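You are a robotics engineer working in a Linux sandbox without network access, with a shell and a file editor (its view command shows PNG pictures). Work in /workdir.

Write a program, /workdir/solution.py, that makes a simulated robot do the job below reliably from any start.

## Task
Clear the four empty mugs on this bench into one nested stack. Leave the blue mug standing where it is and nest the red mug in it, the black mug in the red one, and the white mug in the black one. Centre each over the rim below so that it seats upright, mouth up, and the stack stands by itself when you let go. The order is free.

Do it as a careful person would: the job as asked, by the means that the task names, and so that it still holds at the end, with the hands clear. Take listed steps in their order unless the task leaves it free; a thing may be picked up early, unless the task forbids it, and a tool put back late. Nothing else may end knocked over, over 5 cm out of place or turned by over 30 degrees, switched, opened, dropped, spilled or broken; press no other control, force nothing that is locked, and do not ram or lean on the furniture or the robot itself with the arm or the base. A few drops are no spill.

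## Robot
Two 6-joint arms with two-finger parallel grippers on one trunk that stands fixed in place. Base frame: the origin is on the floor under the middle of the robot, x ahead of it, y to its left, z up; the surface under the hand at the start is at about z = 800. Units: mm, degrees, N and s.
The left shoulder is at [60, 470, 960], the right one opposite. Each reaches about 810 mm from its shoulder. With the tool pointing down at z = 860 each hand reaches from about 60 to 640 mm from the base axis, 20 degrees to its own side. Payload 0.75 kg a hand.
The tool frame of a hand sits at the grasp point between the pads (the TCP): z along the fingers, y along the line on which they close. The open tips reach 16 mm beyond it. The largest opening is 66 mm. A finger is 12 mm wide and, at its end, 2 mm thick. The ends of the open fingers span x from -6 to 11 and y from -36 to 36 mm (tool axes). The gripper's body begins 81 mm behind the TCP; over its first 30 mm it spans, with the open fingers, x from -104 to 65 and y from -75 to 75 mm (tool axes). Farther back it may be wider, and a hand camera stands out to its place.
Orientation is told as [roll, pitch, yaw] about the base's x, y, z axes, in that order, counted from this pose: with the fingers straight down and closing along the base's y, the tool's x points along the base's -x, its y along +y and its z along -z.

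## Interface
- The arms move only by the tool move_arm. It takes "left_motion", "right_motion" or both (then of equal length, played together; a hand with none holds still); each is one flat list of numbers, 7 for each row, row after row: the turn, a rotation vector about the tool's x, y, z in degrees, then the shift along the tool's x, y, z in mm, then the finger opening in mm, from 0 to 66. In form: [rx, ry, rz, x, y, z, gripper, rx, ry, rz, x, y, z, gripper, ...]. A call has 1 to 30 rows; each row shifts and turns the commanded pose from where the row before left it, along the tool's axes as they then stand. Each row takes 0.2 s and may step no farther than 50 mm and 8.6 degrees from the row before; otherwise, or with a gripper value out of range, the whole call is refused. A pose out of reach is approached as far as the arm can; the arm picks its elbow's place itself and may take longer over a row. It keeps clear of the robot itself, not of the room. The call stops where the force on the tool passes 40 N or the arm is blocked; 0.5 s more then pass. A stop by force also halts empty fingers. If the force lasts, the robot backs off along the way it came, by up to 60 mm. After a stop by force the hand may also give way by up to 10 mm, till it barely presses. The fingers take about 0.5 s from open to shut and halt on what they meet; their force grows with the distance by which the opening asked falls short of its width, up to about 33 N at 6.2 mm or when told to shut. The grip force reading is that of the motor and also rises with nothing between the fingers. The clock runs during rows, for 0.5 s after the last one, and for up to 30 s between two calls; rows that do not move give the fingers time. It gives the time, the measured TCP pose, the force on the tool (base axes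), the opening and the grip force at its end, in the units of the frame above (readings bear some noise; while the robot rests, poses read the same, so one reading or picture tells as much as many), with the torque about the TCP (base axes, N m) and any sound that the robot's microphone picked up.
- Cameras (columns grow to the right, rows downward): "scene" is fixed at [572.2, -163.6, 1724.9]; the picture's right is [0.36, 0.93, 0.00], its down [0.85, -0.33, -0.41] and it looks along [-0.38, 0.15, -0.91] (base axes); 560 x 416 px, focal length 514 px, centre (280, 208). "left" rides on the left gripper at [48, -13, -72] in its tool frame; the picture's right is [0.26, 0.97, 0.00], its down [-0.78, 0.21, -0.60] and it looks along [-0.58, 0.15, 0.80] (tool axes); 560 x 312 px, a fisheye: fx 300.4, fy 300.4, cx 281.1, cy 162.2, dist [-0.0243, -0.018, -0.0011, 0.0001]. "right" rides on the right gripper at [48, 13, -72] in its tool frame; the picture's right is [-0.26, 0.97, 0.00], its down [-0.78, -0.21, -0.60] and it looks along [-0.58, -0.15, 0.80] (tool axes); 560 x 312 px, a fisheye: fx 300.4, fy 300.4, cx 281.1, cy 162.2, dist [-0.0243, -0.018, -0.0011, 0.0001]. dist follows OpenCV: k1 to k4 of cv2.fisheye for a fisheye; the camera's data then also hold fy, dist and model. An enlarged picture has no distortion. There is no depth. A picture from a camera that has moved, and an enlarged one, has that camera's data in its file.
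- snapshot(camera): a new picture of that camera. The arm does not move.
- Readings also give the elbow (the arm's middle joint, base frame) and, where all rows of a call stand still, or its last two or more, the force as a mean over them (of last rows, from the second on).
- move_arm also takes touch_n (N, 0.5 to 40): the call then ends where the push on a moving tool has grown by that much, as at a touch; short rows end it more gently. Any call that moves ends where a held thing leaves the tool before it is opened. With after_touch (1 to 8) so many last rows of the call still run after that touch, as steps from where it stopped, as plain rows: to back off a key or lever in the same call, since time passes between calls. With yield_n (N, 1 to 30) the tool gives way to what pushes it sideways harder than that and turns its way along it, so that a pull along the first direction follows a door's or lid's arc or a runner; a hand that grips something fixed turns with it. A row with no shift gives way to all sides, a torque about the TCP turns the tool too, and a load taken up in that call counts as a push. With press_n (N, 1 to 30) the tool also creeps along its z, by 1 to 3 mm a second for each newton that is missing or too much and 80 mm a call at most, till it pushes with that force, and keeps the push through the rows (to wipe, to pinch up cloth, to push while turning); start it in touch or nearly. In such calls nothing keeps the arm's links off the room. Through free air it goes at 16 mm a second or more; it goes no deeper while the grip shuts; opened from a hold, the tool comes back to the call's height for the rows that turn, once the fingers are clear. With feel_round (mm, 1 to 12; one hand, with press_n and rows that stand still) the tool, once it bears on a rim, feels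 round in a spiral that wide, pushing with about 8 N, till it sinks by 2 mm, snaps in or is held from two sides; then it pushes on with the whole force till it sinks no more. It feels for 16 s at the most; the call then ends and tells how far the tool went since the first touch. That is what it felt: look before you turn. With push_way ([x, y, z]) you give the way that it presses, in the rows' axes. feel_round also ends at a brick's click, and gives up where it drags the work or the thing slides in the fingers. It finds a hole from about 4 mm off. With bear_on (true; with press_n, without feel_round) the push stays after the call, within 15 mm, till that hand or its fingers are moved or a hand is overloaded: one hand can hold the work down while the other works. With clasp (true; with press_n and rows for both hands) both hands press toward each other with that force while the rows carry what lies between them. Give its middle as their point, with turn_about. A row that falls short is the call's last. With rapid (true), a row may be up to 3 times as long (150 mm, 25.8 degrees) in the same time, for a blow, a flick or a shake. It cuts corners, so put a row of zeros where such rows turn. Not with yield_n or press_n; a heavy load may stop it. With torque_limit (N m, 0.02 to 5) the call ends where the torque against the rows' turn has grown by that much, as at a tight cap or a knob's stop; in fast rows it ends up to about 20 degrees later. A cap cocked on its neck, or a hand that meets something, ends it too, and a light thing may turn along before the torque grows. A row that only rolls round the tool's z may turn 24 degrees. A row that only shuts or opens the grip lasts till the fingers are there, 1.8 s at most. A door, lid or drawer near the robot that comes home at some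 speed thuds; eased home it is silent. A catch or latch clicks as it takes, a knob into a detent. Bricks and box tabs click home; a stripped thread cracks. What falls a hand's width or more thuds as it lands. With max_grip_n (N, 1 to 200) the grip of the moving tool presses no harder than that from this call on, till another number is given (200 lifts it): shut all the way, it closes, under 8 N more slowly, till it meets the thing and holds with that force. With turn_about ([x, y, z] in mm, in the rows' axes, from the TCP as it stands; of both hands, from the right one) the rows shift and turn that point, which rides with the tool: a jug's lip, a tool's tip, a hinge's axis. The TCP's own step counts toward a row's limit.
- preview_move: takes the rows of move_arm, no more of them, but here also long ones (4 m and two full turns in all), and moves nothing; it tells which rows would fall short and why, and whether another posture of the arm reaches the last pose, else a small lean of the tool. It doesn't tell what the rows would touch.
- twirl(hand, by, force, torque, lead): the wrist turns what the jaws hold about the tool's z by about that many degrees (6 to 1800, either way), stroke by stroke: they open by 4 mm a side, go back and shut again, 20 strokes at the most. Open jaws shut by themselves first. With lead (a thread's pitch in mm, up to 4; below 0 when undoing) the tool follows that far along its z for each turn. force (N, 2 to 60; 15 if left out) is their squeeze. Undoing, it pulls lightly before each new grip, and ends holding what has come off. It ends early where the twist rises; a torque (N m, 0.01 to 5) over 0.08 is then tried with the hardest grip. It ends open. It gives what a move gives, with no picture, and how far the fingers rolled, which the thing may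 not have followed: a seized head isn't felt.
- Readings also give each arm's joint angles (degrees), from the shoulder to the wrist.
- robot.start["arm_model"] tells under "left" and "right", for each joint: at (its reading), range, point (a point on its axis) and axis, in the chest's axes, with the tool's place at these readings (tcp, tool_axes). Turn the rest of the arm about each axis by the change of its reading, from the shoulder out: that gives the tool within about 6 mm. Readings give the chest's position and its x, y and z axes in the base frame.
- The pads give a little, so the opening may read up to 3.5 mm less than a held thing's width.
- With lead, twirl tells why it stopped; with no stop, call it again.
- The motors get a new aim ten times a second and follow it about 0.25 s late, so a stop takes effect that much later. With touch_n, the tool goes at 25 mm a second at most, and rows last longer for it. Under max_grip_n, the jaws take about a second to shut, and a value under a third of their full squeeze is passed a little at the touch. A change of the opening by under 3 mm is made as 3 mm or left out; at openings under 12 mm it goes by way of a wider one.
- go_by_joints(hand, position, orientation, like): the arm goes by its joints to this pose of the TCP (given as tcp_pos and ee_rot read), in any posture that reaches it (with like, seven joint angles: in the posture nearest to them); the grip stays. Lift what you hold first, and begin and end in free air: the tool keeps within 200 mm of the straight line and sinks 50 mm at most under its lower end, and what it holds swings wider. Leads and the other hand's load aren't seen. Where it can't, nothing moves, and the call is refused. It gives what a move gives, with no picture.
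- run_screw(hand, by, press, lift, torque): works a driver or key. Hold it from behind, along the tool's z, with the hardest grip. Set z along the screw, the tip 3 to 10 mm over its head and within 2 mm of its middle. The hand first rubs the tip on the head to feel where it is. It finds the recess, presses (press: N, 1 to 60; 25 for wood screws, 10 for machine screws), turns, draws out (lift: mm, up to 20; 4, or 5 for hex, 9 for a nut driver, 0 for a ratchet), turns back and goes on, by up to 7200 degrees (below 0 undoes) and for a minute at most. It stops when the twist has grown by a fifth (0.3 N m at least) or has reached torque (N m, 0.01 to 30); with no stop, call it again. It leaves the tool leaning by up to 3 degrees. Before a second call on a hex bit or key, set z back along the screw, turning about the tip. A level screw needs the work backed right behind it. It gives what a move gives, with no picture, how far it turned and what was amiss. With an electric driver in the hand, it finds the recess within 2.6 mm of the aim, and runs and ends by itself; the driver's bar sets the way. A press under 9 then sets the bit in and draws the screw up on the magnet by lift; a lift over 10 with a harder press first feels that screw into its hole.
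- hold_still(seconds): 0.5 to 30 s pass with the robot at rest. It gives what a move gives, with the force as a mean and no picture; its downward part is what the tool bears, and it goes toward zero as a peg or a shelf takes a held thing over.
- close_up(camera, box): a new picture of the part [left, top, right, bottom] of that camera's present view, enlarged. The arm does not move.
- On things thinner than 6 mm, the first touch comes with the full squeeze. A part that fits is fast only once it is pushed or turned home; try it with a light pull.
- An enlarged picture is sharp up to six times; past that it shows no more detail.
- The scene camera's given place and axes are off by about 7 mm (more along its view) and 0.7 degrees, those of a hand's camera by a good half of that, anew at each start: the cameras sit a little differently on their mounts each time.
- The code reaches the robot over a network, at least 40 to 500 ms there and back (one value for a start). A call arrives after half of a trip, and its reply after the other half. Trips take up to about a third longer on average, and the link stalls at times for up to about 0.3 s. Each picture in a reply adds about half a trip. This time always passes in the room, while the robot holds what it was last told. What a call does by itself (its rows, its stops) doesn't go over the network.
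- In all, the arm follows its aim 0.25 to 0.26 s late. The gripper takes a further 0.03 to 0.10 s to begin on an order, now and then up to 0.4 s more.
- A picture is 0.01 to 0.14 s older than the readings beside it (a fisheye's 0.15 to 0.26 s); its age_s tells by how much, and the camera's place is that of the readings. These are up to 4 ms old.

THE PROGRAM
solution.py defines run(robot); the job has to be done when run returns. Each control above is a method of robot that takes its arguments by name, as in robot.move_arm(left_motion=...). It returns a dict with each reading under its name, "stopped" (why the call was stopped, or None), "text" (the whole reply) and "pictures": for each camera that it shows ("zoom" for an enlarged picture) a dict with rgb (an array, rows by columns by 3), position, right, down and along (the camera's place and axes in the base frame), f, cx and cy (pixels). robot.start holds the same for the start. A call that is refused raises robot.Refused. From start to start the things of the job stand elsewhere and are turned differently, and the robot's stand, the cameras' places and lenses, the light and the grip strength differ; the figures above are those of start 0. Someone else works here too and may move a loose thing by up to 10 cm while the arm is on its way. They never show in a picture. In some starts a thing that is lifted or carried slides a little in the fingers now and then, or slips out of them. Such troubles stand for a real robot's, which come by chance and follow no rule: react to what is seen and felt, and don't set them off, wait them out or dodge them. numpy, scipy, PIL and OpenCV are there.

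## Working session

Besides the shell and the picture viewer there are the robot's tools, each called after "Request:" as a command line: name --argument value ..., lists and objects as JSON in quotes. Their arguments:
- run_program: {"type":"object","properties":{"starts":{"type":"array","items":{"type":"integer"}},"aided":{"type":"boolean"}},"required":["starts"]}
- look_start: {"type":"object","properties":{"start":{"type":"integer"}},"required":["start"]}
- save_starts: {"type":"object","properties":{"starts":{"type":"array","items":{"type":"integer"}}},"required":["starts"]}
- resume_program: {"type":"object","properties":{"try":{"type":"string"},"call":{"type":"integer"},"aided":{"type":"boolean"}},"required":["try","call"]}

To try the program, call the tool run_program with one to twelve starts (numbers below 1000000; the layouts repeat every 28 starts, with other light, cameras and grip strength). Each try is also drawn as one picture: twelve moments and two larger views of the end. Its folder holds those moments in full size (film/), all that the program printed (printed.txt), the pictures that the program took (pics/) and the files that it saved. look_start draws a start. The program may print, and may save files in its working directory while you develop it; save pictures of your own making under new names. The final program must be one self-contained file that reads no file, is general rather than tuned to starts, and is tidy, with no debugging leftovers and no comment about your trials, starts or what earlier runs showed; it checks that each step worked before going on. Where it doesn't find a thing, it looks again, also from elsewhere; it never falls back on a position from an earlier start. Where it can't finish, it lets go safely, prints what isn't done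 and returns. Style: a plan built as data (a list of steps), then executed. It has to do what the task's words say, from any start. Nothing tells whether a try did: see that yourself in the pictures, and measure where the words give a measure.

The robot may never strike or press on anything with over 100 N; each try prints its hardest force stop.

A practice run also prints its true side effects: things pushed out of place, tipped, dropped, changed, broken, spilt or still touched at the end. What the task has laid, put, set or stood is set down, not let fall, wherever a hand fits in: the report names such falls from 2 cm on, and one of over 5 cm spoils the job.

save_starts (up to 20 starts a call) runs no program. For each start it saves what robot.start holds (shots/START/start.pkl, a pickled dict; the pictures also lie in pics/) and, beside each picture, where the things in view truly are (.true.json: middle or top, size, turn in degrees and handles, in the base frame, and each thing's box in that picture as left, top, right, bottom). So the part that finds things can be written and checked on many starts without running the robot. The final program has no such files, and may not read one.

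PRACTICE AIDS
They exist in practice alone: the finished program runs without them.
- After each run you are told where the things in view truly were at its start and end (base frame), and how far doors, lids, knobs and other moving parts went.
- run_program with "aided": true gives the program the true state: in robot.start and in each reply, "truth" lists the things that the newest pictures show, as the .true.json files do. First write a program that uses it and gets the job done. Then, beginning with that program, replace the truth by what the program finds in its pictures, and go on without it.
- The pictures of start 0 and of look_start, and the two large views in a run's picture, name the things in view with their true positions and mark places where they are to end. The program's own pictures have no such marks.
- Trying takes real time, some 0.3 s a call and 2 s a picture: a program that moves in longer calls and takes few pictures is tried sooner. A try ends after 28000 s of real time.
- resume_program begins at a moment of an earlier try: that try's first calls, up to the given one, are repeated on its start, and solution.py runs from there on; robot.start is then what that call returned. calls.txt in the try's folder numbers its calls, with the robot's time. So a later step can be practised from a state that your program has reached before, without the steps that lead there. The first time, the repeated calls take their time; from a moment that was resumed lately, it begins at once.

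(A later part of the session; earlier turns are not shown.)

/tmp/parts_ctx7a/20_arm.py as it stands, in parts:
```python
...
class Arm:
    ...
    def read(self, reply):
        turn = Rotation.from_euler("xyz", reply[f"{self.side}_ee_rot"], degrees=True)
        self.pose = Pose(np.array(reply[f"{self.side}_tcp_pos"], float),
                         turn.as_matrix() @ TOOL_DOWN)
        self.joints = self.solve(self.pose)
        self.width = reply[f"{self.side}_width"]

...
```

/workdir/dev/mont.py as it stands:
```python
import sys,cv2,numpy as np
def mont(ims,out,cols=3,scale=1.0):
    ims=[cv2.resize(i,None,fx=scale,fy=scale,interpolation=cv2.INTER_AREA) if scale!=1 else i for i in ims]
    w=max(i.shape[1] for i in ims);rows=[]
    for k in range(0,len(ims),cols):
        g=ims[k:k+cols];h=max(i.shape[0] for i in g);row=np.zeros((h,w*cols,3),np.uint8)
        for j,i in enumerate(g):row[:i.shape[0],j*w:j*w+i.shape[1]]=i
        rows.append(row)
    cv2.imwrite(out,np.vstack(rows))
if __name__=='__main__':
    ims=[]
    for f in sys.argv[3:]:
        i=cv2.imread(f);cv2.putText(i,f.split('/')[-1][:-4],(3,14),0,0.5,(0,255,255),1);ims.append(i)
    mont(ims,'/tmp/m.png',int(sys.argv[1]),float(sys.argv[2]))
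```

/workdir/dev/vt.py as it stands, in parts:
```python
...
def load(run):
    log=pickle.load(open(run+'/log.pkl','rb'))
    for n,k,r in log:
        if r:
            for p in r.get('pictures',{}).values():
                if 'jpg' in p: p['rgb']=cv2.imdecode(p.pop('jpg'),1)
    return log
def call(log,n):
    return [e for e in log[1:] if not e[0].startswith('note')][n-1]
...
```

```bash
cd /workdir; cat parts/40_job.py; cat dev/hook.py dev/drophook.py dev/build.sh
```

```text
# ---------------------------------------------------------------- the job

PINCHED = (2.0, 16.0)                           # finger opening with a mug's wall in between
LOOSE = 16.0                                    # the fingers are off the wall but still round it
RELEASED = 30.0
GOOD_TILT = 3.0                                 # a nested mug that leans more is seated anew
GOOD_OFFSET = 7.0                               # so is one whose foot has moved with the lower mug
GOOD_SLOPE = 3.0                                # one set down steeper than this needs a new grip
TWISTS = (7.0, -14.0, 19.0)                     # turned a little, a mug that rocks may sit firm
ROUNDS = 14

# The steps that take a mug into the stack, those that stand it on a free spot of the bench,
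# and those that turn a fallen mug so that its mouth can be reached.
NEST = ("choose_nesting", "reach", "lift", "carry", "watch", "seat", "withdraw", "inspect", "review")
SHIFT = ("choose_spot", "reach", "lift", "carry", "straighten", "set_down", "withdraw", "review")
SWING = ("push", "look_again")


class Job(Bench):
    """The plan and its steps; each step checks its own outcome."""

    def __init__(self, robot):
        super().__init__(robot)
        self.failed = []                        # grasps that came to nothing
        self.transfer = self.held = None        # the transfer under way and the mug in the fingers
        self.watch_view = None                  # the watching hand's picture, ...
        self.base = self.top = None             # ... the lower and upper rim as it sees them, ...
        self.upright = None                     # ... and the turn that takes its slant out

    def plan(self):
        """What is left to do, as a list of (step, colour); it ends early at a push."""
        left = ORDER[self.nested():]
        astray = [colour for colour in left
                  if self.mugs[colour].storey or self.mugs[colour].tilt > FALLEN]
        astray.sort(key=lambda colour: -self.mugs[colour].storey)
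        steps = []
        for colour in astray:
            mug = self.mugs[colour]
            if mug.tilt > FALLEN and (len(self.failed) > 3 or righting_cost(
                    self.arms, mug, self.others(colour)) == np.inf):
                return steps + [(step, colour) for step in SWING]
            steps += [(step, colour) for step in SHIFT]
        for colour in left:
            if colour != ORDER[0]:
                direct = astray or self.nesting(colour, self.mugs[colour])
                steps += [(step, colour) for step in (NEST if direct else SHIFT + NEST)]
        return steps

    # ------------------------------------------------------------ helpers

    @property
    def holder(self):
        return self.transfer.grasp.arm

    @property
    def watcher(self):
        return self.other(self.holder)

    def others(self, colour):
        return [mug for name, mug in self.mugs.items() if name != colour]

    def nesting(self, colour, mug):
        """The transfer that nests a mug when its turn has come, or None."""
        storey, stack = ORDER.index(colour), []
        for k, name in enumerate(ORDER[:storey + 1]):
            if k < max(self.nested(), 1):
                stack.append(self.mugs[name])
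            else:
                below = stack[-1].rim
                rim = Rim(below.centre + PITCH * unit(below.axis + UP), UP)
                stack.append(Mug(rim, self.mugs[name].handle))
        others = stack[:-1] + [self.mugs[name] for name in ORDER[storey + 1:]]
        return plan_transfer(self.arms, mug, others, stack[-1].rim, self.failed, watched=True)

    def sight(self, arm, view, guess, colour, spread, tilt=10.0):
        """The rim near a guess in an enlarged picture of a hand's camera, or None."""
        zoom = close_up(self.robot, arm.side, view, guess.centre, MUG_RADIUS + spread + 12)
        mug = self.mugs.get(colour) or self.transfer.moved(self.held[1])
        return find_rim(zoom, guess, colour, mug.handle, spread, tilt)

    def check_hold(self, colour):
        if not PINCHED[0] < self.holder.width < PINCHED[1]:
            raise Setback(f"the {colour} mug is not in the fingers")

    def gauge(self, colour, guess):
        """Measure the rim that is to take a mug, while that waits aside."""
        below = ORDER[ORDER.index(colour) - 1]
        seen = self.sight(self.watcher, self.watch_view, guess, below, 50.0)
        self.base = seen and self.sight(self.watcher, self.watch_view, seen, below, 10.0, 2.0)
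        if self.base is None:
            raise Setback("the stack is not where it was")
        DBG("watch", self, seen)

    def gauge_again(self, colour):
        """Measure it anew after the mug has stood in it, and see that it has stayed upright."""
        below, before = ORDER[ORDER.index(colour) - 1], self.base
        self.gauge(colour, before)
        shift = self.upright @ (self.base.centre - before.centre)
        mug = self.mugs[below]
        mug.rim = Rim(mug.rim.centre + shift, self.upright @ self.base.axis)
        if mug.storey and mug.tilt > MOST_TILT:
            raise Setback(f"the {below} mug has come to lean")

    def misfit(self, colour, spreads=((10.0, 5.0), (45.0, 25.0))):
        """Look at the upper mug, wider if need be: offset of its foot from the seat, and its axis."""
        for spread in spreads:
            if rim := self.sight(self.watcher, self.watch_view, self.top, colour, *spread):
                self.top = rim
                offset = self.upright @ (rim.foot - self.base.centre + SEAT_DEPTH * self.base.axis)
                DBG("seat", self, offset, self.upright @ self.top.axis, self.top)
                return offset, self.upright @ rim.axis
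        raise Setback(f"the {colour} mug is not to be seen over the stack")

    def steer(self, pose):
        """Move the hand that holds a mug, and with it the place where its rim is expected."""
        arm, before = self.holder, self.holder.pose
        arm.glide(pose, 4.0)
        centre, turn = self.transfer.grasp.held(before).centre, arm.pose.axes @ before.axes.T
        moved = arm.pose.place + turn @ (centre - before.place) - centre
        self.top = Rim(self.top.centre + self.upright.T @ moved,
                       self.upright.T @ turn @ self.upright @ self.top.axis)

    def lower(self, colour):
        """Steer the held mug into its seat: it may only be as low as it is centred and upright.

        One that has turned in the fingers may be out of reach when upright.  It is then set on
        the near edge of its foot; the angle by which it leans is returned.
        """
        arm, slope, aim, due, pushes = self.holder, 0, UP, 0.0, 0
        for _ in range(25):
            offset, axis = self.misfit(colour)
            miss = offset - due
            gap, error = miss[2], np.linalg.norm(miss[:2]) + 0.7 * angle_between(axis, aim)
            if error < 3.0 and gap < 3.4 + 2 * pushes:      # a gap that will not close is none
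                return slope
            if gap < SEAT_DEPTH:                # no pushing sideways against the lower rim
                target = arm.pose.shifted(((1.5 if error < 3.0 else 9.0) - gap) * UP)
            else:
                height = (25.0 if error > 8 else 13.0 if error > 3
                          else 7.5 if error > 1.5 or gap > 11 else 0.6)
                pushes = pushes + 1 if height < 1 else 0
                foot = self.transfer.grasp.held(arm.pose).centre - MUG_HEIGHT * axis
                goal, turn = foot + height * UP - offset, turn_onto(axis, UP)
                erect = arm.pose.turned(turn, foot).shifted(goal - foot)
                ahead = FOOT_RADIUS * unit(np.cross(erect.axes[:, 1], UP))
                target, slope = arm.lean_into_reach(erect, goal - ahead)
                tipped = target.axes @ erect.axes.T
                aim, due = tipped @ UP, tipped @ ahead - ahead
            self.steer(target)
            self.check_hold(colour)
        raise Setback(f"the {colour} mug does not go into its seat")

    def regrip(self, colour, gripped, lean):
        """Take the fingers along the rim after a mug that has settled, lean them back and shut."""
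        arm, before = self.holder, self.holder.pose
        centre, closing = self.transfer.grasp.held(before).centre, before.axes[:, 1]
        for _ in range(2):
            axis = self.upright @ self.top.axis
            turn = Rotation.from_matrix(turn_onto(self.upright @ gripped.axis, axis))
            shift = (self.upright @ (self.top.centre - gripped.centre) - 2 * axis
                     + turn.apply(before.place - centre) - (before.place - centre))
            arm.glide(Pose(before.place + shift - (shift @ closing) * closing,
                           before.axes @ spin(1, turn.as_rotvec(degrees=True) @ closing - lean)), 4.0)
            self.misfit(colour)
        arm.grip(0.0)
        self.check_hold(colour)

    # ------------------------------------------------------------ steps

    def push(self, colour):
        self.failed = []
        front = min(spot[0] for spot in self.spots) - 25
        push = plan_push(self.arms, self.mugs[colour], self.others(colour), front)
        if push is None:
            raise Setback(f"there is no room to turn the {colour} mug")
        arm, (over, beside, *arc) = push
        DBG("push", self, arm.side, beside.place, arc[-1].place, len(arc))
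        arm.opening = 0.0
        self.go(arm, arm.solve(over))
        try:
            if arm.settle(beside, near=4.0, blocked=15.0) > 10:
                raise Setback(f"the fingers did not get down beside the {colour} mug")
            arm.trace([arm.solve(pose) for a, b in itertools.pairwise([beside, *arc, arc[-2]])
                       for pose in between(a, b, 5.0, 2.0)])
        finally:
            arm.glide(arm.pose.shifted(OVER_FALLEN * UP))

    def look_again(self, colour):
        before = self.mugs[colour]
        self.survey()
        if self.mugs[colour].distance(before) < 15:
            raise Setback(f"the {colour} mug has not turned")

    def choose_nesting(self, colour):
        mug = self.mugs[colour]
        if self.nested() != ORDER.index(colour) or any(
                self.mugs[name].storey or self.mugs[name].tilt > FALLEN
                for name in ORDER[self.nested():]):
            raise Setback("the mugs no longer stand as planned")
        self.transfer = self.nesting(colour, mug)
        if self.transfer is None:
            raise Setback(f"the {colour} mug has to stand elsewhere first")
        DBG("choose", self)

    def choose_spot(self, colour):
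        """Choose a free spot on the bench from where the mug can be taken to the stack."""
        mug, others, options = self.mugs[colour], self.others(colour), []
        for spot in free_spots(self.arms, self.spots, others):
            shift = plan_transfer(self.arms, mug, others, spot, self.failed, watched=False)
            if shift:
                onward = colour != ORDER[0] and self.nesting(colour, shift.moved(mug))
                options.append((shift.cost + (onward.cost if onward else 50.0)
                                + np.linalg.norm(spot.centre - mug.rim.centre) / 100, shift))
        if not options:
            raise Setback(f"the {colour} mug is out of reach")
        self.transfer = min(options, key=lambda option: option[0])[1]
        DBG("choose", self)

    def reach(self, colour):
        """Bring the open fingers round the rim, steered by the hand's own camera."""
        arm, grasp, heading = self.holder, self.transfer.grasp, self.transfer.pick_heading
        rim, slant = self.mugs[colour].rim, np.eye(3)
        arm.opening = GRIP_OPENING
        self.go(arm, arm.solve(grasp.look_pose(rim, heading)))
        for spread in (35.0, 15.0, 15.0, 15.0):
            tcp = arm.pose.place
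            guess = Rim(tcp + slant @ (rim.centre - tcp), slant @ rim.axis)
            seen = self.sight(arm, arm.look(), guess, colour, spread)
            if seen is None:
                raise Setback(f"the {colour} mug is not where it was")
            # Up to a limit, a rim that looks tilted tells how the hand is slanted.
            share = MOST_SLANT / max(angle_between(rim.axis, seen.axis), MOST_SLANT)
            slant = turn_onto(rim.axis, unit(rim.axis + share * (seen.axis - rim.axis)))
            rim = Rim(tcp + slant.T @ (seen.centre - tcp), slant.T @ seen.axis)
            wanted = grasp.look_pose(rim, heading)
            wanted.axes = slant @ wanted.axes
            DBG("approach", self, seen, rim.centre, wanted)
            if np.linalg.norm(wanted.place - tcp) < 6 and angle_between(
                    wanted.axes[:, 2], arm.pose.axes[:, 2]) < 2:
                break
            arm.glide(wanted)
        self.align((rim.centre - self.mugs[colour].rim.centre) * [1, 1, 0], self.transfer.goal)
        wanted = grasp.pose(rim, heading)
        wanted.axes = slant @ wanted.axes
        DBG("poised", self, arm.settle(wanted.shifted(POISE * rim.axis), near=2.0))
        left = arm.settle(wanted, near=2.0, blocked=12.0)
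        DBG("down", self, left)
        if left > 6:
            raise Setback(f"the fingers did not get round the rim of the {colour} mug")

    def lift(self, colour):
        arm = self.holder
        arm.grip(0.0)
        DBG("shut", self)
        self.check_hold(colour)
        rim = Rim(self.transfer.grasp.held(arm.pose).centre, UP)
        self.held = colour, replace(self.mugs.pop(colour), rim=rim)
        arm.load = self.transfer.grasp.load(self.held[1].handle - self.transfer.pick_heading)
        rise = CARRY + max(LEVELS[0] - rim.centre[2], 0.0)
        arm.settle(arm.pose.shifted(rise * UP), near=8.0)
        DBG("lifted", self)
        self.check_hold(colour)

    def watch(self, colour):
        """Point the free hand's camera at the stack and measure its top rim."""
        rim = self.mugs[ORDER[ORDER.index(colour) - 1]].rim
        self.go(self.watcher, self.transfer.watch_posture)
        self.robot.hold_still(seconds=0.5)
        self.watch_view = self.watcher.look()
        self.gauge(colour, rim)
        self.upright = turn_onto(self.base.axis, rim.axis)

    def carry(self, colour):
        arm, transfer = self.holder, self.transfer
        if transfer.watch_posture is None:
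            over = transfer.grasp.pose(transfer.goal, transfer.goal_heading).shifted(CARRY * UP)
        else:
            over = transfer.grasp.wait_pose(transfer.goal, transfer.goal_heading)
        self.go(arm, arm.solve(over), 25.0)
        DBG("carried", self, over)
        self.check_hold(colour)

    def seat(self, colour):
        """Lower the mug and loosen the fingers; if it then leans, pinch it again and repeat."""
        arm, transfer = self.holder, self.transfer
        grasp, heading = transfer.grasp, transfer.goal_heading
        arm.glide(grasp.pose(transfer.goal, heading).shifted(HOVER * UP))
        axis = grasp.slid(0.5).held(arm.pose).axis
        self.top = Rim(self.base.centre + (PITCH + HOVER) * self.upright[2], axis @ self.upright)
        self.misfit(colour, [(45.0, 25.0)])
        for twist in (*TWISTS, None):
            slope, gripped = self.lower(colour), self.top
            arm.grip(LOOSE if slope < GOOD_SLOPE else GRIP_OPENING)
            DBG("opened", self, slope)
            offset, axis = self.misfit(colour)
            if twist is None or (angle_between(axis, UP) < GOOD_TILT
                                 and np.linalg.norm(offset[:2]) < GOOD_OFFSET):
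                break
            self.regrip(colour, gripped, slope + 4.0 * (slope >= GOOD_SLOPE))
            self.steer(arm.pose.shifted(25 * self.upright @ self.top.axis))
            away = grasp.aside + (HOVER - 25) * UP
            over = arm.pose.turned(spin(2, twist), grasp.held(arm.pose).centre)
            self.steer(arm.pose.shifted(away))
            self.gauge_again(colour)
            self.steer(over)
            transfer.goal_heading += twist
        self.let_go()

    def straighten(self, colour):
        """Hold a mug that has turned in the fingers upright again, over another spot if need be."""
        arm, transfer, others = self.holder, self.transfer, self.others(colour)
        handle = self.held[1].handle - transfer.pick_heading
        for _ in range(3):
            grasp = transfer.grasp.as_seen(arm.look(), arm.pose, colour == "white")
            DBG("lean", self, transfer.grasp.lean, round(grasp.lean))
            if abs(grasp.lean - transfer.grasp.lean) < 8:
                return
            spots = [transfer.goal, *free_spots(self.arms, self.spots, others)]
            costs = np.array([place_costs(grasp, spot, others, handle)
                              + np.linalg.norm(spot.centre - transfer.goal.centre) / 30
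                              for spot in spots]) + np.abs(wrap(HEADINGS - transfer.goal_heading)) / 30
            if costs.min() == np.inf:
                return
            k, j = np.unravel_index(np.argmin(costs), costs.shape)
            transfer.grasp, transfer.goal, transfer.goal_heading = grasp, spots[k], HEADINGS[j]
            arm.load = grasp.load(handle)
            self.carry(colour)

    def set_down(self, colour):
        """Lower the mug step by step until the bench bears it."""
        arm, transfer = self.holder, self.transfer
        goal = transfer.grasp.pose(transfer.goal, transfer.goal_heading)
        while (height := arm.pose.place[2] - goal.place[2]) > -12:
            arm.glide(goal.shifted((height - 7) * UP))
            DBG("step", self, height)
            if arm.pose.place[2] - goal.place[2] > height - 2.5 and height < CARRY - 6:
                break
        self.check_hold(colour)
        self.let_go()

    def let_go(self):
        """Open the fingers round a mug that stands at the transfer's goal."""
        (colour, mug), transfer = self.held, self.transfer
        self.holder.grip(max(self.holder.opening, RELEASED))
        self.holder.load, self.held = (), None
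        self.mugs[colour] = transfer.moved(mug)

    def withdraw(self, colour):
        arm = self.holder
        raised = arm.pose.shifted(LIFT * UP)
        arm.glide(arm.lean_into_reach(raised, raised.place)[0])
        if raised.place[2] - arm.pose.place[2] > 0.4 * LIFT:
            raise Setback(f"the fingers did not come clear of the {colour} mug")

    def inspect(self, colour):
        """With the hand away, see how the mug stands."""
        offset, axis = self.misfit(colour)
        rim = self.mugs[colour].rim
        self.mugs[colour].rim = Rim(rim.centre + offset + MUG_HEIGHT * (axis - UP), axis)
        if angle_between(axis, UP) > MOST_TILT:
            raise Setback(f"the {colour} mug leans")

    def review(self, colour):
        """Look over the whole bench and see that the mug stands where it was put."""
        storey = self.mugs[colour].storey
        self.transfer, self.failed = None, []
        self.survey()
        if self.mugs[colour].storey != storey or self.mugs[colour].tilt > FALLEN:
            raise Setback(f"the {colour} mug has not stayed where it was put")

    def recover(self):
        """After a setback: stand a held mug on the bench and get the hand clear of the mugs."""
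        if self.transfer is None:
            return
        arm, transfer = self.holder, self.transfer
        if self.held and PINCHED[0] < arm.width < PINCHED[1]:
            colour, mug = self.held
            if transfer.watch_posture is not None:
                self.withdraw(colour)
                self.transfer = replace(transfer, goal=mug.rim, goal_heading=transfer.pick_heading,
                                        watch_posture=None)
            self.park(self.watcher)
            for step in (self.carry, self.straighten, self.set_down):
                step(colour)
        else:
            arm.load, self.held = (), None
            arm.grip(RELEASED)
        self.failed.append(transfer.grasp)
        self.transfer = None
        arm.glide(arm.pose.shifted(LIFT * unit(UP - arm.pose.axes[:, 2])))


def run(robot):
    job = Job(robot)
    for _ in range(ROUNDS):
        try:
            job.recover()
            job.survey()
            for step, colour in job.plan():
                getattr(job, step)(colour)
            if job.nested() == len(ORDER):
                print("The four mugs stand in one stack.")
                return
        except (Setback, robot.Refused) as setback:
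            print(f"Setback: {setback}.")
            DBG("SETBACK", job, setback)
    try:
        job.recover()
        job.park(*job.arms)
    except (Setback, robot.Refused) as setback:
        print(f"The hands could not be cleared: {setback}.")
    print(f"Not done, or not seen to be: {listed(ORDER[min(job.nested(), 3):])} in the stack.")


# ===== dev hook
import pickle as _pk, sys as _sys, builtins as _bi
np.set_printoptions(precision=1,suppress=True,linewidth=200)
class _Rec:
    def __init__(s,robot):
        s._r=robot;s.start=robot.start;s.Refused=robot.Refused;s.log=[('start',{},robot.start)];s.truth=robot.start.get('truth');s.t=0;s.n=0;s.last=robot.start
    def note(s,tag,**kw): s.log.append(('note:'+tag,kw,None))
    def __getattr__(s,name):
        def call(**kw):
            r=getattr(s._r,name)(**kw);s.n+=1
            if r.get('truth'): s.truth=r['truth']
            if 'time_s' in r: s.t=r['time_s']
            if 'left_ft_force' in r: s.last=r
            s.log.append((name,kw,{k:v for k,v in r.items()}));return r
        return call
    def mugs(s):
        return [(np.array(t['centre'])-19*level(t['yaw'])+[0,0,47.6],t['yaw'],t['tilt']) for t in (s.truth or []) if t['name']=='mug']
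_out=open('dbg.txt','w')
def P(*a): _bi.print('%3d %5.1f'%(REC.n,REC.t),*a,file=_out,flush=True)
_prev=[set()]
def _tr():
    now=['(%d %d %d t%d)'%(*m[0],m[2]) for m in REC.mugs()];new=[x for x in now if x not in _prev[0]];_prev[0]=set(now)
    return ' T:'+' '.join(new) if new else ''
def DBG(tag,job,*a):
    REC.note(tag,**({'top':(a[2].centre,a[2].axis),'base':(job.base.centre,job.base.axis),'off':a[0],'axis':a[1]} if tag=='seat' else {}))
    h=job.holder if getattr(job,'transfer',None) else None
    st='' if h is None else 'tcp %s w%.1f F%s'%(h.pose.place,h.width,np.array(REC.last[h.side+'_ft_force']).round())
    if tag=='survey': P(tag,' '.join('%s %s h%d t%d'%(c,m.rim.centre.round().astype(int),m.handle,m.tilt) for c,m in a[0].items()),_tr())
    elif tag=='ring':
        if a[0]!='scene' or a[2].seen<.9: P(tag,a[0],a[1],a[2].centre,'%.2f'%a[2].seen)
    elif tag=='choose': t=job.transfer;P(tag,h.side,t.grasp.lean,t.grasp.side,t.pick_heading,t.goal_heading,'goal',t.goal.centre,'cost%.1f'%t.cost)
    elif tag=='approach': P(tag,'seen%.2f'%a[0].seen,'skew',np.degrees(a[0].axis[:2]),'centre',a[1],'move',a[2].place-h.pose.place,_tr())
    elif tag=='watch': P(tag,'seen%.2f %.2f'%(a[0].seen,job.base.seen),a[0].centre,job.base.centre,np.degrees(a[0].axis[:2]),np.degrees(job.base.axis[:2]))
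    elif tag=='seat': P(tag,'off',a[0],'tilt',np.degrees(a[1][:2]),'seen%.2f'%a[2].seen,st,_tr())
    elif tag=='carried': P(tag,'err',h.pose.place-a[0].place,st)
    else: P(tag,*a,st)
_run=run
def run(robot):
    global REC
    REC=_Rec(robot)
    try: _run(REC)
    finally:
        for n,k,r in REC.log:
            if r:
                for p in r.get('pictures',{}).values():
                    if 'rgb' in p: p['jpg']=cv2.imencode('.png',p.pop('rgb'))[1]
        _pk.dump(REC.log,open('log.pkl','wb'))
# practice only: tips mugs over and rights them again
_DBG=DBG
def DBG(tag,job,*a):
    _DBG(tag,job,*a)
    if tag=='lean': P('true',_tr())
    if 0:
        h=job.holder;REC.hold_still(seconds=0.5);h.look();g=job.transfer.grasp
        REC.note('inhand',tag_=tag,side=h.side,lean=g.lean,gside=g.side,place=h.pose.place,axes=h.pose.axes,mount=h.mount,colour=job.held[0],w=h.width,handle=job.held[1].handle-job.transfer.pick_heading);P('inhand',_tr())
def _drop(job,k):
    h=job.holder;rng=np.random.default_rng(int(abs(REC.start['left_tcp_pos'][0])*10)+k)
    foot=job.transfer.grasp.held(h.pose).centre-95*UP
    for it in range(1500):
        az=rng.uniform(0,360);T=turn_onto(UP,unit(UP+2.*level(az)));goal=foot+14*UP-40*level(az)
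        p=Pose(goal+T@(h.pose.place-foot),T@h.pose.axes);q=h.solve(p);m=Mug.resting(goal+70*level(az),az,RESTS[2])
        if np.isfinite(strain(q)) and 320<m.middle[0]<520 and room(h.balls(q,40,h.load),job.mugs.values())>10 and min(np.linalg.norm((m.middle-o.middle)[:2]) for o in job.mugs.values())>115 and (it>1400 or righting_cost(job.arms,m,list(job.mugs.values()))<np.inf): break
    else: raise Setback('no drop')
    P('DROP',round(az));h.travel([q],20.);h.grip(60.);h.glide(h.pose.shifted(-60*h.pose.axes[:,2]));raise Setback('practice drop')
def _run(robot):
    job=Job(robot);todo=list(PRACTICE)
    for _ in range(14):
        try:
            job.recover();job.survey()
            if all(m.tilt<FALLEN for m in job.mugs.values()):
                if not todo: return
                c=todo.pop(0);job.choose_spot(c);job.reach(c);job.lift(c);_drop(job,len(todo))
            for step,c in job.plan():
                getattr(job,step)(c)
                if step=='review': break
        except (Setback,robot.Refused) as s:
            print('Setback:',s);DBG('SETBACK',job,s)
            if 'not found' in str(s): return
PRACTICE=('white','black','red')
#!/bin/bash
cd /workdir; cat parts/*.py dev/hook.py $@ > solution.py; python3 -m py_compile solution.py
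```

```bash
cd /workdir; cat dev/inhand.py; cat dev/vt.py; cat dev/lg.sh; ls runs | tail -12; ls /tmp/*.py | head -30
```

```text
exec(open('/workdir/dev/vt.py').read())
import os
D=[]
for d in sorted(sum([glob.glob('/workdir/runs/%s_start*'%a) for a in sys.argv[1:]],[])):
    L=load(d)
    for i,e in enumerate(L):
        if e[0]=='note:inhand':
            r=L[i-1][2];k=e[1];T=[t for t in r.get('truth',[]) if t['name']=='mug'];t=min(T,key=lambda t:np.linalg.norm(np.array(t['centre'])-k['place']),default=None)
            D.append(dict(k,run=os.path.basename(d),pic=r['pictures'][k['side']],tilt=t and t['tilt']))
pickle.dump(D,open('/tmp/inhand.pkl','wb'));ims=[]
for k in D:
    v=View(k['pic'],k['axes']@k['mount']);m=Grasp(None,k['lean'],k['gside']).pose(Rim(np.zeros(3),UP),0.);T=k['axes']@m.axes.T;g=Rim(k['place']-T@m.place,T@UP)
    im=draw(v,[g]);cv2.putText(im,'%s %d w%.1f t%d/%d'%(k['side'][0],k['lean'],k['w'],k['tilt'],angle_between(g.axis,UP)),(5,300),0,1,(0,255,255),2);ims.append(cv2.resize(im,None,fx=.43,fy=.43,interpolation=cv2.INTER_AREA))
while len(ims)%6: ims.append(ims[0]*0)
cv2.imwrite('/tmp/m.png',np.vstack([np.hstack(ims[i:i+6]) for i in range(0,len(ims),6)]))
import sys,pickle,time,glob,json
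sys.path.insert(0,'/workdir/dev')
exec(''.join(open(f).read() for f in sorted(glob.glob('/workdir/parts/*.py'))))
from mont import mont
np.set_printoptions(precision=2,suppress=True,linewidth=200)
def draw(view,rims,white=None,im=None,col=(0,255,0)):
    if im is None: im=np.ascontiguousarray(view.rgb[:,:,::-1].astype(np.uint8))
    for i,r in enumerate(rims):
        if r is None: continue
        p=view.project(sharp_edges(view,r.centre,r.axis,spokes(r.axis,48),bool(white and white[i]))[0])
        for x,y in p:
            if abs(x)<5000 and abs(y)<5000: cv2.circle(im,(int(x*16),int(y*16)),14,col,-1,cv2.LINE_AA,4)
    return im
def truth_rims(things):
    out=[]
    for t in things:
        if t['name']=='mug':
            out.append((np.array(t['centre'])-19*level(t['yaw'])+[0,0,47.6],t['yaw'],t['tilt']))
    return out
def load(run):
    log=pickle.load(open(run+'/log.pkl','rb'))
    for n,k,r in log:
        if r:
            for p in r.get('pictures',{}).values():
                if 'jpg' in p: p['rgb']=cv2.imdecode(p.pop('jpg'),1)
    return log
def call(log,n):
    return [e for e in log[1:] if not e[0].startswith('note')][n-1]
def vw(log,n):
    p=call(log,n)[2]['pictures'];return View(next(iter(p.values())))
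#!/bin/bash
# compact log
grep -v "poised\|ring\|approach\| down\| shut\| rest\|carried\| step" runs/$1/dbg.txt | sed -E 's/ +/ /g; s/\[ /[/g; s/([0-9]\.[0-9]{2})[0-9]+/\1/g' | awk '/ seat /{l=$0;next} l{print l;l=""} {print}' | cut -c1-${W:-170}
031_start5
031_start9
032_start114
032_start115
032_start120
032_start121
032_start122
032_start123
033_start14
033_start18
033_start3
033_start7
/tmp/30_plan_swing.py
/tmp/a.py
/tmp/e.py
/tmp/exp.py
/tmp/exp1.py
/tmp/f1.py
/tmp/f2.py
/tmp/f3.py
/tmp/f4.py
/tmp/f5.py
/tmp/f6.py
/tmp/f7.py
/tmp/f8.py
/tmp/f9.py
/tmp/g1.py
/tmp/g2.py
/tmp/g3.py
/tmp/g4.py
/tmp/mk.py
/tmp/t.py
/tmp/t1.py
/tmp/t2.py
/tmp/t3.py
/tmp/t4.py
/tmp/t5.py
/tmp/t6.py
/tmp/t7.py
/tmp/t8.py
/tmp/t9.py
/tmp/tips.py
```

```bash
cd /workdir; grep -n "" runs/033_start14/dbg.txt | cut -c1-190 | sed -n 1,120p
```

```text
1:  9   8.2 ring scene white [ 356.  -274.2  880.9] 0.00
2: 10   8.2 ring scene black [ 427.5 -197.2 1118.2] 0.35
3: 11   8.2 ring scene white [ 251.3  313.2 1242.2] 0.14
4: 12   8.2 ring scene white [ 245.5 -299.7 1244.6] 0.10
5: 13   8.2 ring scene black [ 341.7  -49.4 1125.9] 0.42
6: 13   8.2 survey white [ 359 -266  895] h242 t0 black [446 -52 895] h354 t0 red [409 253 895] h346 t0 blue [258 -50 895] h14 t0  T:(413 236 894 t0) (268 -63 894 t0) (454 -64 894 t0) (372 -
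7: 13   8.2 choose right 15.0 -1 110.0 100.0 goal [ 360. -200.  895.] cost1.4
8: 16  27.3 approach seen0.72 skew [-0.3 -2.6] centre [ 372.3 -270.9  899.8] move [14.7 -8.   4.4] 
9: 19  30.4 approach seen0.65 skew [-0.8 -3.2] centre [ 372.4 -271.6  900. ] move [-0.3  2.5  0.4] 
10: 20  33.6 poised 0.9048501561525477 tcp [ 405.9 -254.8  926.6] w42.0 F[ 3. -0.  7.]
11: 21  35.6 down 0.9726389892294667 tcp [ 405.8 -253.2  887.8] w42.0 F[3. 0. 6.]
12: 22  37.4 shut tcp [ 405.1 -252.4  887.2] w5.1 F[ 8.  2. 13.]
13: 23  39.1 lifted tcp [ 406.  -255.4  918.3] w7.5 F[  1.   1. -14.]
14: 23  39.1 DROP 284
15: 26  48.9 SETBACK practice drop tcp [ 430.8 -352.   902.3] w59.7 F[-15.   4.   6.]
16: 36  61.6 ring scene white [ 255.  -300.7 1248.4] 0.15
17: 37  61.6 ring scene black [ 348.4  -52.  1126. ] 0.41
18: 38  61.6 ring scene white [ 260.   309.3 1245.6] 0.15
19: 39  61.6 rest [ 398.1 -315.9  839. ] 90.0 -64.00000000000003 0.908141553401947 
20: 40  61.6 rest [ 397.6 -316.5  839. ] 90.0 -63.999999999999986 0.9202778339385986 
21: 41  61.6 rest [ 398.2 -316.4  839. ] 90.0 -63.999999999999986 0.9111878871917725 
22: 42  61.6 rest [ 397.7 -316.7  839. ] 90.0 -64.00000000000003 0.9157309532165527 
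23: 43  61.6 rest [ 396.9 -317.   839. ] 90.0 -63.0 0.900230884552002 
24: 44  61.6 rest [ 397.4 -315.9  839. ] 90.0 -64.00000000000003 0.91901034116745 
25: 45  61.6 rest [ 397.4 -315.6  839. ] 90.0 -64.00000000000003 0.9108908176422119 
26: 46  61.6 rest [ 378.4 -301.6  839. ] 90.0 -167.0 0.25142133235931396 
27: 47  61.6 rest [ 383.  -251.2  860. ] 43.0 -50.00000000000002 0.2215546816587448 
28: 47  61.6 survey red [416 251 895] h346 t0 black [453 -55 895] h354 t0 blue [264 -53 895] h14 t0 white [ 418 -359  839] h-129 t90  T:(405 -321 878 t89)
29: 47  61.6 choose right 35.0 1 -10.0 -20.0 goal [ 380. -240.  895.] cost4.0
30: 50  95.3 approach seen0.51 skew [ 22.6 -52.6] centre [ 434.6 -373.6  841.2] move [ 17.1 -16.7   2.9] 
31: 53  98.8 approach seen0.67 skew [ 22.6 -52.6] centre [ 434.5 -373.5  841.8] move [0.1 2.  2.9] 
32: 55 103.5 poised 1.4522080002482818 tcp [ 470.4 -385.4  867.9] w41.7 F[14. -6. -7.]
33: 56 105.5 down 1.7357465665949154 tcp [ 455.2 -353.3  867.2] w41.7 F[13. -5. -6.]
34: 57 107.3 shut tcp [ 455.  -352.8  867.4] w6.9 F[11. -4.  1.]
35: 59 111.9 lifted tcp [ 454.7 -354.4  951.6] w4.5 F[ -2.   1. -12.]
36: 61 122.3 carried err [0.1 0.9 5.1] tcp [ 405.2 -210.1  921.6] w3.9 F[ -9. -13.  -3.]
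37: 62 122.3 lean 35.0 22 tcp [ 405.2 -210.1  921.6] w3.9 F[ -9. -13.  -3.]
38: 62 122.3 true  T:(410 -246 929 t15)
39: 63 126.9 carried err [-1.4  0.6 -2. ] tcp [ 402.6 -209.   913. ] w3.9 F[2. 2. 5.]
40: 64 126.9 lean 22.179682287920073 22 tcp [ 402.6 -209.   913. ] w3.9 F[2. 2. 5.]
41: 64 126.9 true  T:(395 -246 920 t3)
42: 65 129.2 step 30.0 tcp [ 403.9 -210.2  906.7] w3.9 F[2. 4. 3.]
43: 66 130.4 step 23.700000000000045 tcp [ 404.2 -209.6  900.1] w3.6 F[3. 2. 4.]
44: 67 131.5 step 17.100000000000023 tcp [ 403.5 -209.9  893. ] w3.6 F[2. 2. 4.]
45: 68 132.7 step 10.0 tcp [ 404.8 -208.2  890.9] w3.6 F[ 1.  4. 13.]
46: 77 141.8 ring scene white [ 259.4 -305.1 1245.4] 0.19
47: 78 141.8 ring scene black [ 354.9  -54.5 1125.5] 0.42
48: 79 141.8 ring scene white [ 269.5  305.5 1253.4] 0.15
49: 80 141.8 rest [ 404.5 -243.5  847.5] 0.0 0.0 0.7201472520828247 
50: 81 141.8 rest [ 405.1 -244.4  847.5] 0.0 0.0 0.7191526889801025 
51: 82 141.8 rest [ 527.7 -427.8  860. ] 43.0 30.999999999999993 0.5212384462356567 
52: 83 141.8 rest [ 579.4 -434.4  860. ] 43.0 136.0 0.501853883266449 
53: 84 141.8 rest [ 406.  -243.   847.5] 0.0 0.0 0.7187869548797607 
54: 85 141.8 rest [ 381.2 -264.3  860. ] 43.0 41.0 0.6198450922966003 
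55: 86 141.8 rest [ 405.1 -243.2  847.5] 0.0 0.0 0.7215258479118347 
56: 87 141.8 rest [ 528.  -426.4  860. ] 43.0 28.999999999999996 0.5196064114570618 
57: 88 141.8 rest [ 405.7 -243.2  847.5] 0.0 0.0 0.7248669862747192 
58: 88 141.8 survey white [ 404 -245  895] h238 t0 red [422 248 895] h346 t0 black [459 -58 895] h354 t0 blue [271 -55 895] h14 t0  T:(404 -248 894 t0)
59: 95 141.8 ring scene white [ 257.8 -305.9 1243.6] 0.12
60: 96 141.8 ring scene black [ 354.8  -54.6 1125.3] 0.41
61: 97 141.8 ring scene white [ 402.4 -248.4  881.3] 0.53
62: 98 141.8 ring scene white [ 271.1  304.2 1255.9] 0.18
63: 98 141.8 survey white [ 404 -245  895] h238 t0 red [422 248 895] h346 t0 black [459 -58 895] h354 t0 blue [271 -55 895] h14 t0 
64: 98 141.8 choose right 15.0 -1 -10.0 10.0 goal [460. -60. 895.] cost2.3
65:101 200.6 approach seen0.83 skew [ 0.6 -3.2] centre [450.9 -61.5 895.8] move [-10.7  -4.1   4.2] 
66:104 203.3 approach seen0.81 skew [ 0.5 -3.2] centre [450.9 -61.3 896.5] move [ 1.7  0.6 -1.6] 
67:106 207.7 poised 1.6282315777101104 tcp [450.6 -97.9 922.7] w41.7 F[-16. -18.  -3.]
68:110 213.2 down 2.066444749273406 tcp [448.5 -97.7 885.9] w41.7 F[2. 4. 5.]
69:111 215.0 shut tcp [448.  -98.3 884.5] w3.9 F[-5. -5.  3.]
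70:113 218.2 lifted tcp [448.5 -96.6 918.5] w3.9 F[ -1.  -1. -12.]
71:113 218.2 DROP 317
72:116 227.6 SETBACK practice drop tcp [ 493.2 -150.1  908.6] w60.3 F[-6. -1. -8.]
73:124 236.8 ring scene black [ 350.7  -56.4 1125.6] 0.42
74:125 236.8 ring scene white [ 256.7 -305.6 1247.3] 0.13
75:126 236.8 ring scene white [ 261.1  305.5 1243. ] 0.13
76:127 236.8 ring scene black [ 401.3 -250.8  874.5] 0.40
77:128 236.8 rest [ 455.5 -101.   839. ] 90.0 -58.99999999999999 0.774008572101593 
78:129 236.8 rest [470.8 -79.7 860. ] 43.0 -16.000000000000014 0.4695603847503662 
79:130 236.8 rest [ 454.5 -101.6  839. ] 90.0 -58.99999999999999 0.7781648635864258 
80:131 236.8 rest [ 455.1 -101.1  839. ] 90.0 -58.99999999999999 0.7790615558624268 
81:132 236.8 rest [ 455.4 -100.7  839. ] 90.0 -59.99999999999999 0.7684197425842285 
82:133 236.8 rest [ 455.3 -100.7  839. ] 90.0 -59.99999999999999 0.7857695817947388 
83:134 236.8 rest [ 455.4 -100.6  839. ] 90.0 -59.99999999999999 0.7821044325828552 
84:134 236.8 survey white [ 400 -247  895] h238 t0 red [418 246 895] h346 t0 blue [267 -57 895] h14 t0 black [ 479 -142  839] h5 t90  T:(451 -106 878 t89)
85:134 236.8 choose right 25.0 1 -10.0 100.0 goal [460. -60. 895.] cost9.6
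86:135 285.5 SETBACK the right arm was stopped (stopped in row 18 (right hand): the force on the tool passed its limit at 40 N (the readings are from after the stop); the commanded pose is n
87:143 294.9 ring scene white [ 398.1 -250.5  880.7] 0.58
88:144 294.9 ring scene white [ 254.2 -307.4 1244.5] 0.12
89:145 294.9 ring scene white [ 260.7  306.  1242.5] 0.14
90:146 294.9 ring scene black [ 350.8  -56.5 1125.7] 0.43
91:147 294.9 rest [ 455.5 -101.   839. ] 90.0 -58.99999999999999 0.7708861231803894 
92:148 294.9 rest [470.8 -79.7 860. ] 43.0 -18.000000000000014 0.4652566909790039 
93:149 294.9 rest [ 454.7 -100.4  839. ] 90.0 -58.99999999999999 0.7774933576583862 
94:150 294.9 rest [ 455.1 -101.1  839. ] 90.0 -58.99999999999999 0.7765167951583862 
95:151 294.9 rest [ 455.4 -100.7  839. ] 90.0 -59.99999999999999 0.767916738986969 
96:152 294.9 rest [ 455.4 -100.9  839. ] 90.0 -59.99999999999999 0.7817367315292358 
97:153 294.9 rest [ 455.3 -100.7  839. ] 90.0 -59.99999999999999 0.7884911298751831 
98:153 294.9 survey white [ 400 -247  895] h238 t0 red [418 246 895] h346 t0 blue [267 -57 895] h14 t0 black [ 479 -142  839] h5 t90 
99:153 294.9 choose right 25.0 1 -10.0 100.0 goal [460. -60. 895.] cost11.6
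100:154 343.3 SETBACK the right arm was stopped (stopped in row 18 (right hand): the force on the tool passed its limit at 40 N (the readings are from after the stop); the commanded pose is 
101:162 352.6 ring scene white [ 263.6  304.4 1250.1] 0.12
102:163 352.6 ring scene white [ 254.6 -307.1 1245.1] 0.12
103:164 352.6 ring scene black [ 350.7  -56.4 1125.5] 0.41
104:165 352.6 rest [ 455.5 -101.   839. ] 90.0 -58.99999999999999 0.773794412612915 
105:166 352.6 rest [470.8 -79.7 860. ] 43.0 -18.000000000000014 0.46779903769493103 
106:167 352.6 rest [ 454.5 -101.6  839. ] 90.0 -59.99999999999999 0.777750551700592 
107:168 352.6 rest [ 455.1 -101.1  839. ] 90.0 -58.99999999999999 0.7808448076248169 
108:169 352.6 rest [ 455.4 -100.7  839. ] 90.0 -59.99999999999999 0.7646857500076294 
109:170 352.6 rest [ 455.3 -100.7  839. ] 90.0 -59.99999999999999 0.7853689789772034 
110:171 352.6 rest [ 455.4 -100.6  839. ] 90.0 -59.99999999999999 0.7793075442314148 
111:171 352.6 survey white [ 400 -247  895] h238 t0 red [418 246 895] h346 t0 blue [267 -57 895] h14 t0 black [ 479 -142  839] h5 t90 
112:171 352.6 choose right -30.0 -1 150.0 -60.0 goal [460. -60. 895.] cost12.2
113:175 404.6 approach seen0.78 skew [ 23.9 -51.8] centre [ 484.4 -149.3  851.7] move [14.3 -6.9 16. ] 
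114:178 407.8 approach seen0.70 skew [ 26.7 -50.7] centre [ 487.4 -149.7  846.7] move [2.4 1.9 0.5] 
115:181 410.8 approach seen0.67 skew [ 25.7 -51.2] centre [ 486.3 -149.3  850.2] move [-4.2  0.2 -0.6] 
116:184 413.2 approach seen0.74 skew [ 26.8 -50.6] centre [ 487.9 -149.6  846.9] move [ 0.3 -0.  -4.7] 
117:189 421.3 poised 1.0472995351151677 tcp [ 528.4 -155.8  862. ] w42.0 F[22.  5. -8.]
118:190 423.3 down 1.2758276993781636 tcp [ 510.2 -121.7  862.6] w42.0 F[23.  7. -8.]
119:191 425.1 shut tcp [ 510.  -121.4  863.8] w7.8 F[ 6.  3. -2.]
120:192 428.0 lifted tcp [ 511.1 -120.8  940.5] w7.5 F[ -2.  -1. -12.]
```

```bash
cd /workdir; cat > /tmp/a.py <<'E'
exec(open('/workdir/dev/vt.py').read())
L=load('runs/033_start14')
for n in (135,136,154):
    nm,k,r=call(L,n);print(n,nm,len(next(iter(k.values())))//7 if nm=='move_arm' else '',r['right_tcp_pos'],r['right_ee_rot'],r['right_joint angles'],r['right_elbow'],r['right_ft_force'],list(r.get('pictures',{})))
    print(r['stopped'])
for t in call(L,135)[2].get('truth',[]) or L[0][2]['truth']: print(t['name'],t.get('centre'),t.get('size'),t.get('yaw'))
print()
for t in L[0][2]['truth']: print(t['name'],t.get('centre'),t.get('size'),t.get('yaw'))
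E
python3 /tmp/a.py; ls runs/033_start14 runs/033_start14/film
```

```text
135 move_arm 19 [521.1, -215.5, 977.7] [72.7, 15.9, 1.1] [7.6, 34.6, 0.0, 82.9, 75.8, 81.1, -9.5] [277.2, -441.2, 1173.1] [16.9, 2.6, 1.5] []
stopped in row 18 (right hand): the force on the tool passed its limit at 40 N (the readings are from after the stop); the commanded pose is now the measured one
136 move_arm 4 [520.3, -216.3, 977.5] [72.4, 16.0, 1.1] [7.6, 34.5, 0.0, 83.0, 75.5, 81.1, -9.4] [277.0, -441.1, 1174.2] [13.3, 0.7, 1.0] []
None
154 move_arm 21 [507.2, -254.6, 975.9] [68.1, 21.8, 0.3] [3.6, 32.2, 0.0, 85.0, 69.7, 85.3, -4.1] [270.3, -457.0, 1181.9] [16.9, 1.3, 2.0] []
stopped in row 18 (right hand): the force on the tool passed its limit at 40 N (the readings are from after the stop); the commanded pose is now the measured one
mug [432.0, 232.0, 847.0] [116.0, 78.0, 95.0] -13.0
mug [287.0, -59.0, 847.0] [116.0, 78.0, 95.0] 15.0
mug [468.0, -97.0, 831.0] [116.0, 78.0, 95.0] 31.0
mug [394.0, -265.0, 847.0] [116.0, 78.0, 95.0] -122.0
rehearsal cassette [557.0, -200.0, 805.0] [100.0, 64.0, 11.0] -89.0
old drive [618.0, -342.0, 884.0] [102.0, 26.0, 147.0] -90.0
blank cassette [647.0, -210.0, 805.0] [100.0, 64.0, 11.0] -86.0
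backup drive [677.0, -360.0, 873.0] [102.0, 26.0, 147.0] -90.0
red foam windscreen [550.0, -444.0, 837.0] None None
demo cassette [737.0, -200.0, 805.0] [100.0, 64.0, 11.0] -89.0
blue patch lead [590.0, 13.0, 804.0] None None
session drive [747.0, -360.0, 873.0] [102.0, 26.0, 147.0] -90.0
red patch lead [720.0, 14.0, 804.0] None None
cassette record key [837.0, -305.0, 874.0] None None
session bench purple drawer [406.0, -30.0, 678.0] None None
cassette play key [837.0, -341.0, 874.0] None None

mug [432.0, 232.0, 847.0] [116.0, 78.0, 95.0] -13.0
mug [287.0, -59.0, 847.0] [116.0, 78.0, 95.0] 15.0
mug [473.0, -66.0, 847.0] [116.0, 78.0, 95.0] -5.0
mug [364.0, -292.0, 847.0] [116.0, 78.0, 95.0] -118.0
rehearsal cassette [557.0, -200.0, 805.0] [100.0, 64.0, 11.0] -89.0
blue second plug [552.0, 158.0, 807.0] [14.0, 14.0, 81.0] 0.0
old drive [607.0, -360.0, 873.0] [102.0, 26.0, 147.0] -90.0
blue patch lead [590.0, 13.0, 804.0] None None
blank cassette [647.0, -210.0, 805.0] [100.0, 64.0, 11.0] -86.0
session bench purple drawer [406.0, -30.0, 678.0] None None
runs/033_start14:
calls.txt
dbg.txt
film
film.png
log.pkl
pics
printed.txt
solution.py

runs/033_start14/film:
00_0s.png
01_27s.png
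02_51s.png
03_79s.png
04_121s.png
05_150s.png
06_212s.png
07_250s.png
08_353s.png
09_468s.png
10_596s.png
11_667s.png
```

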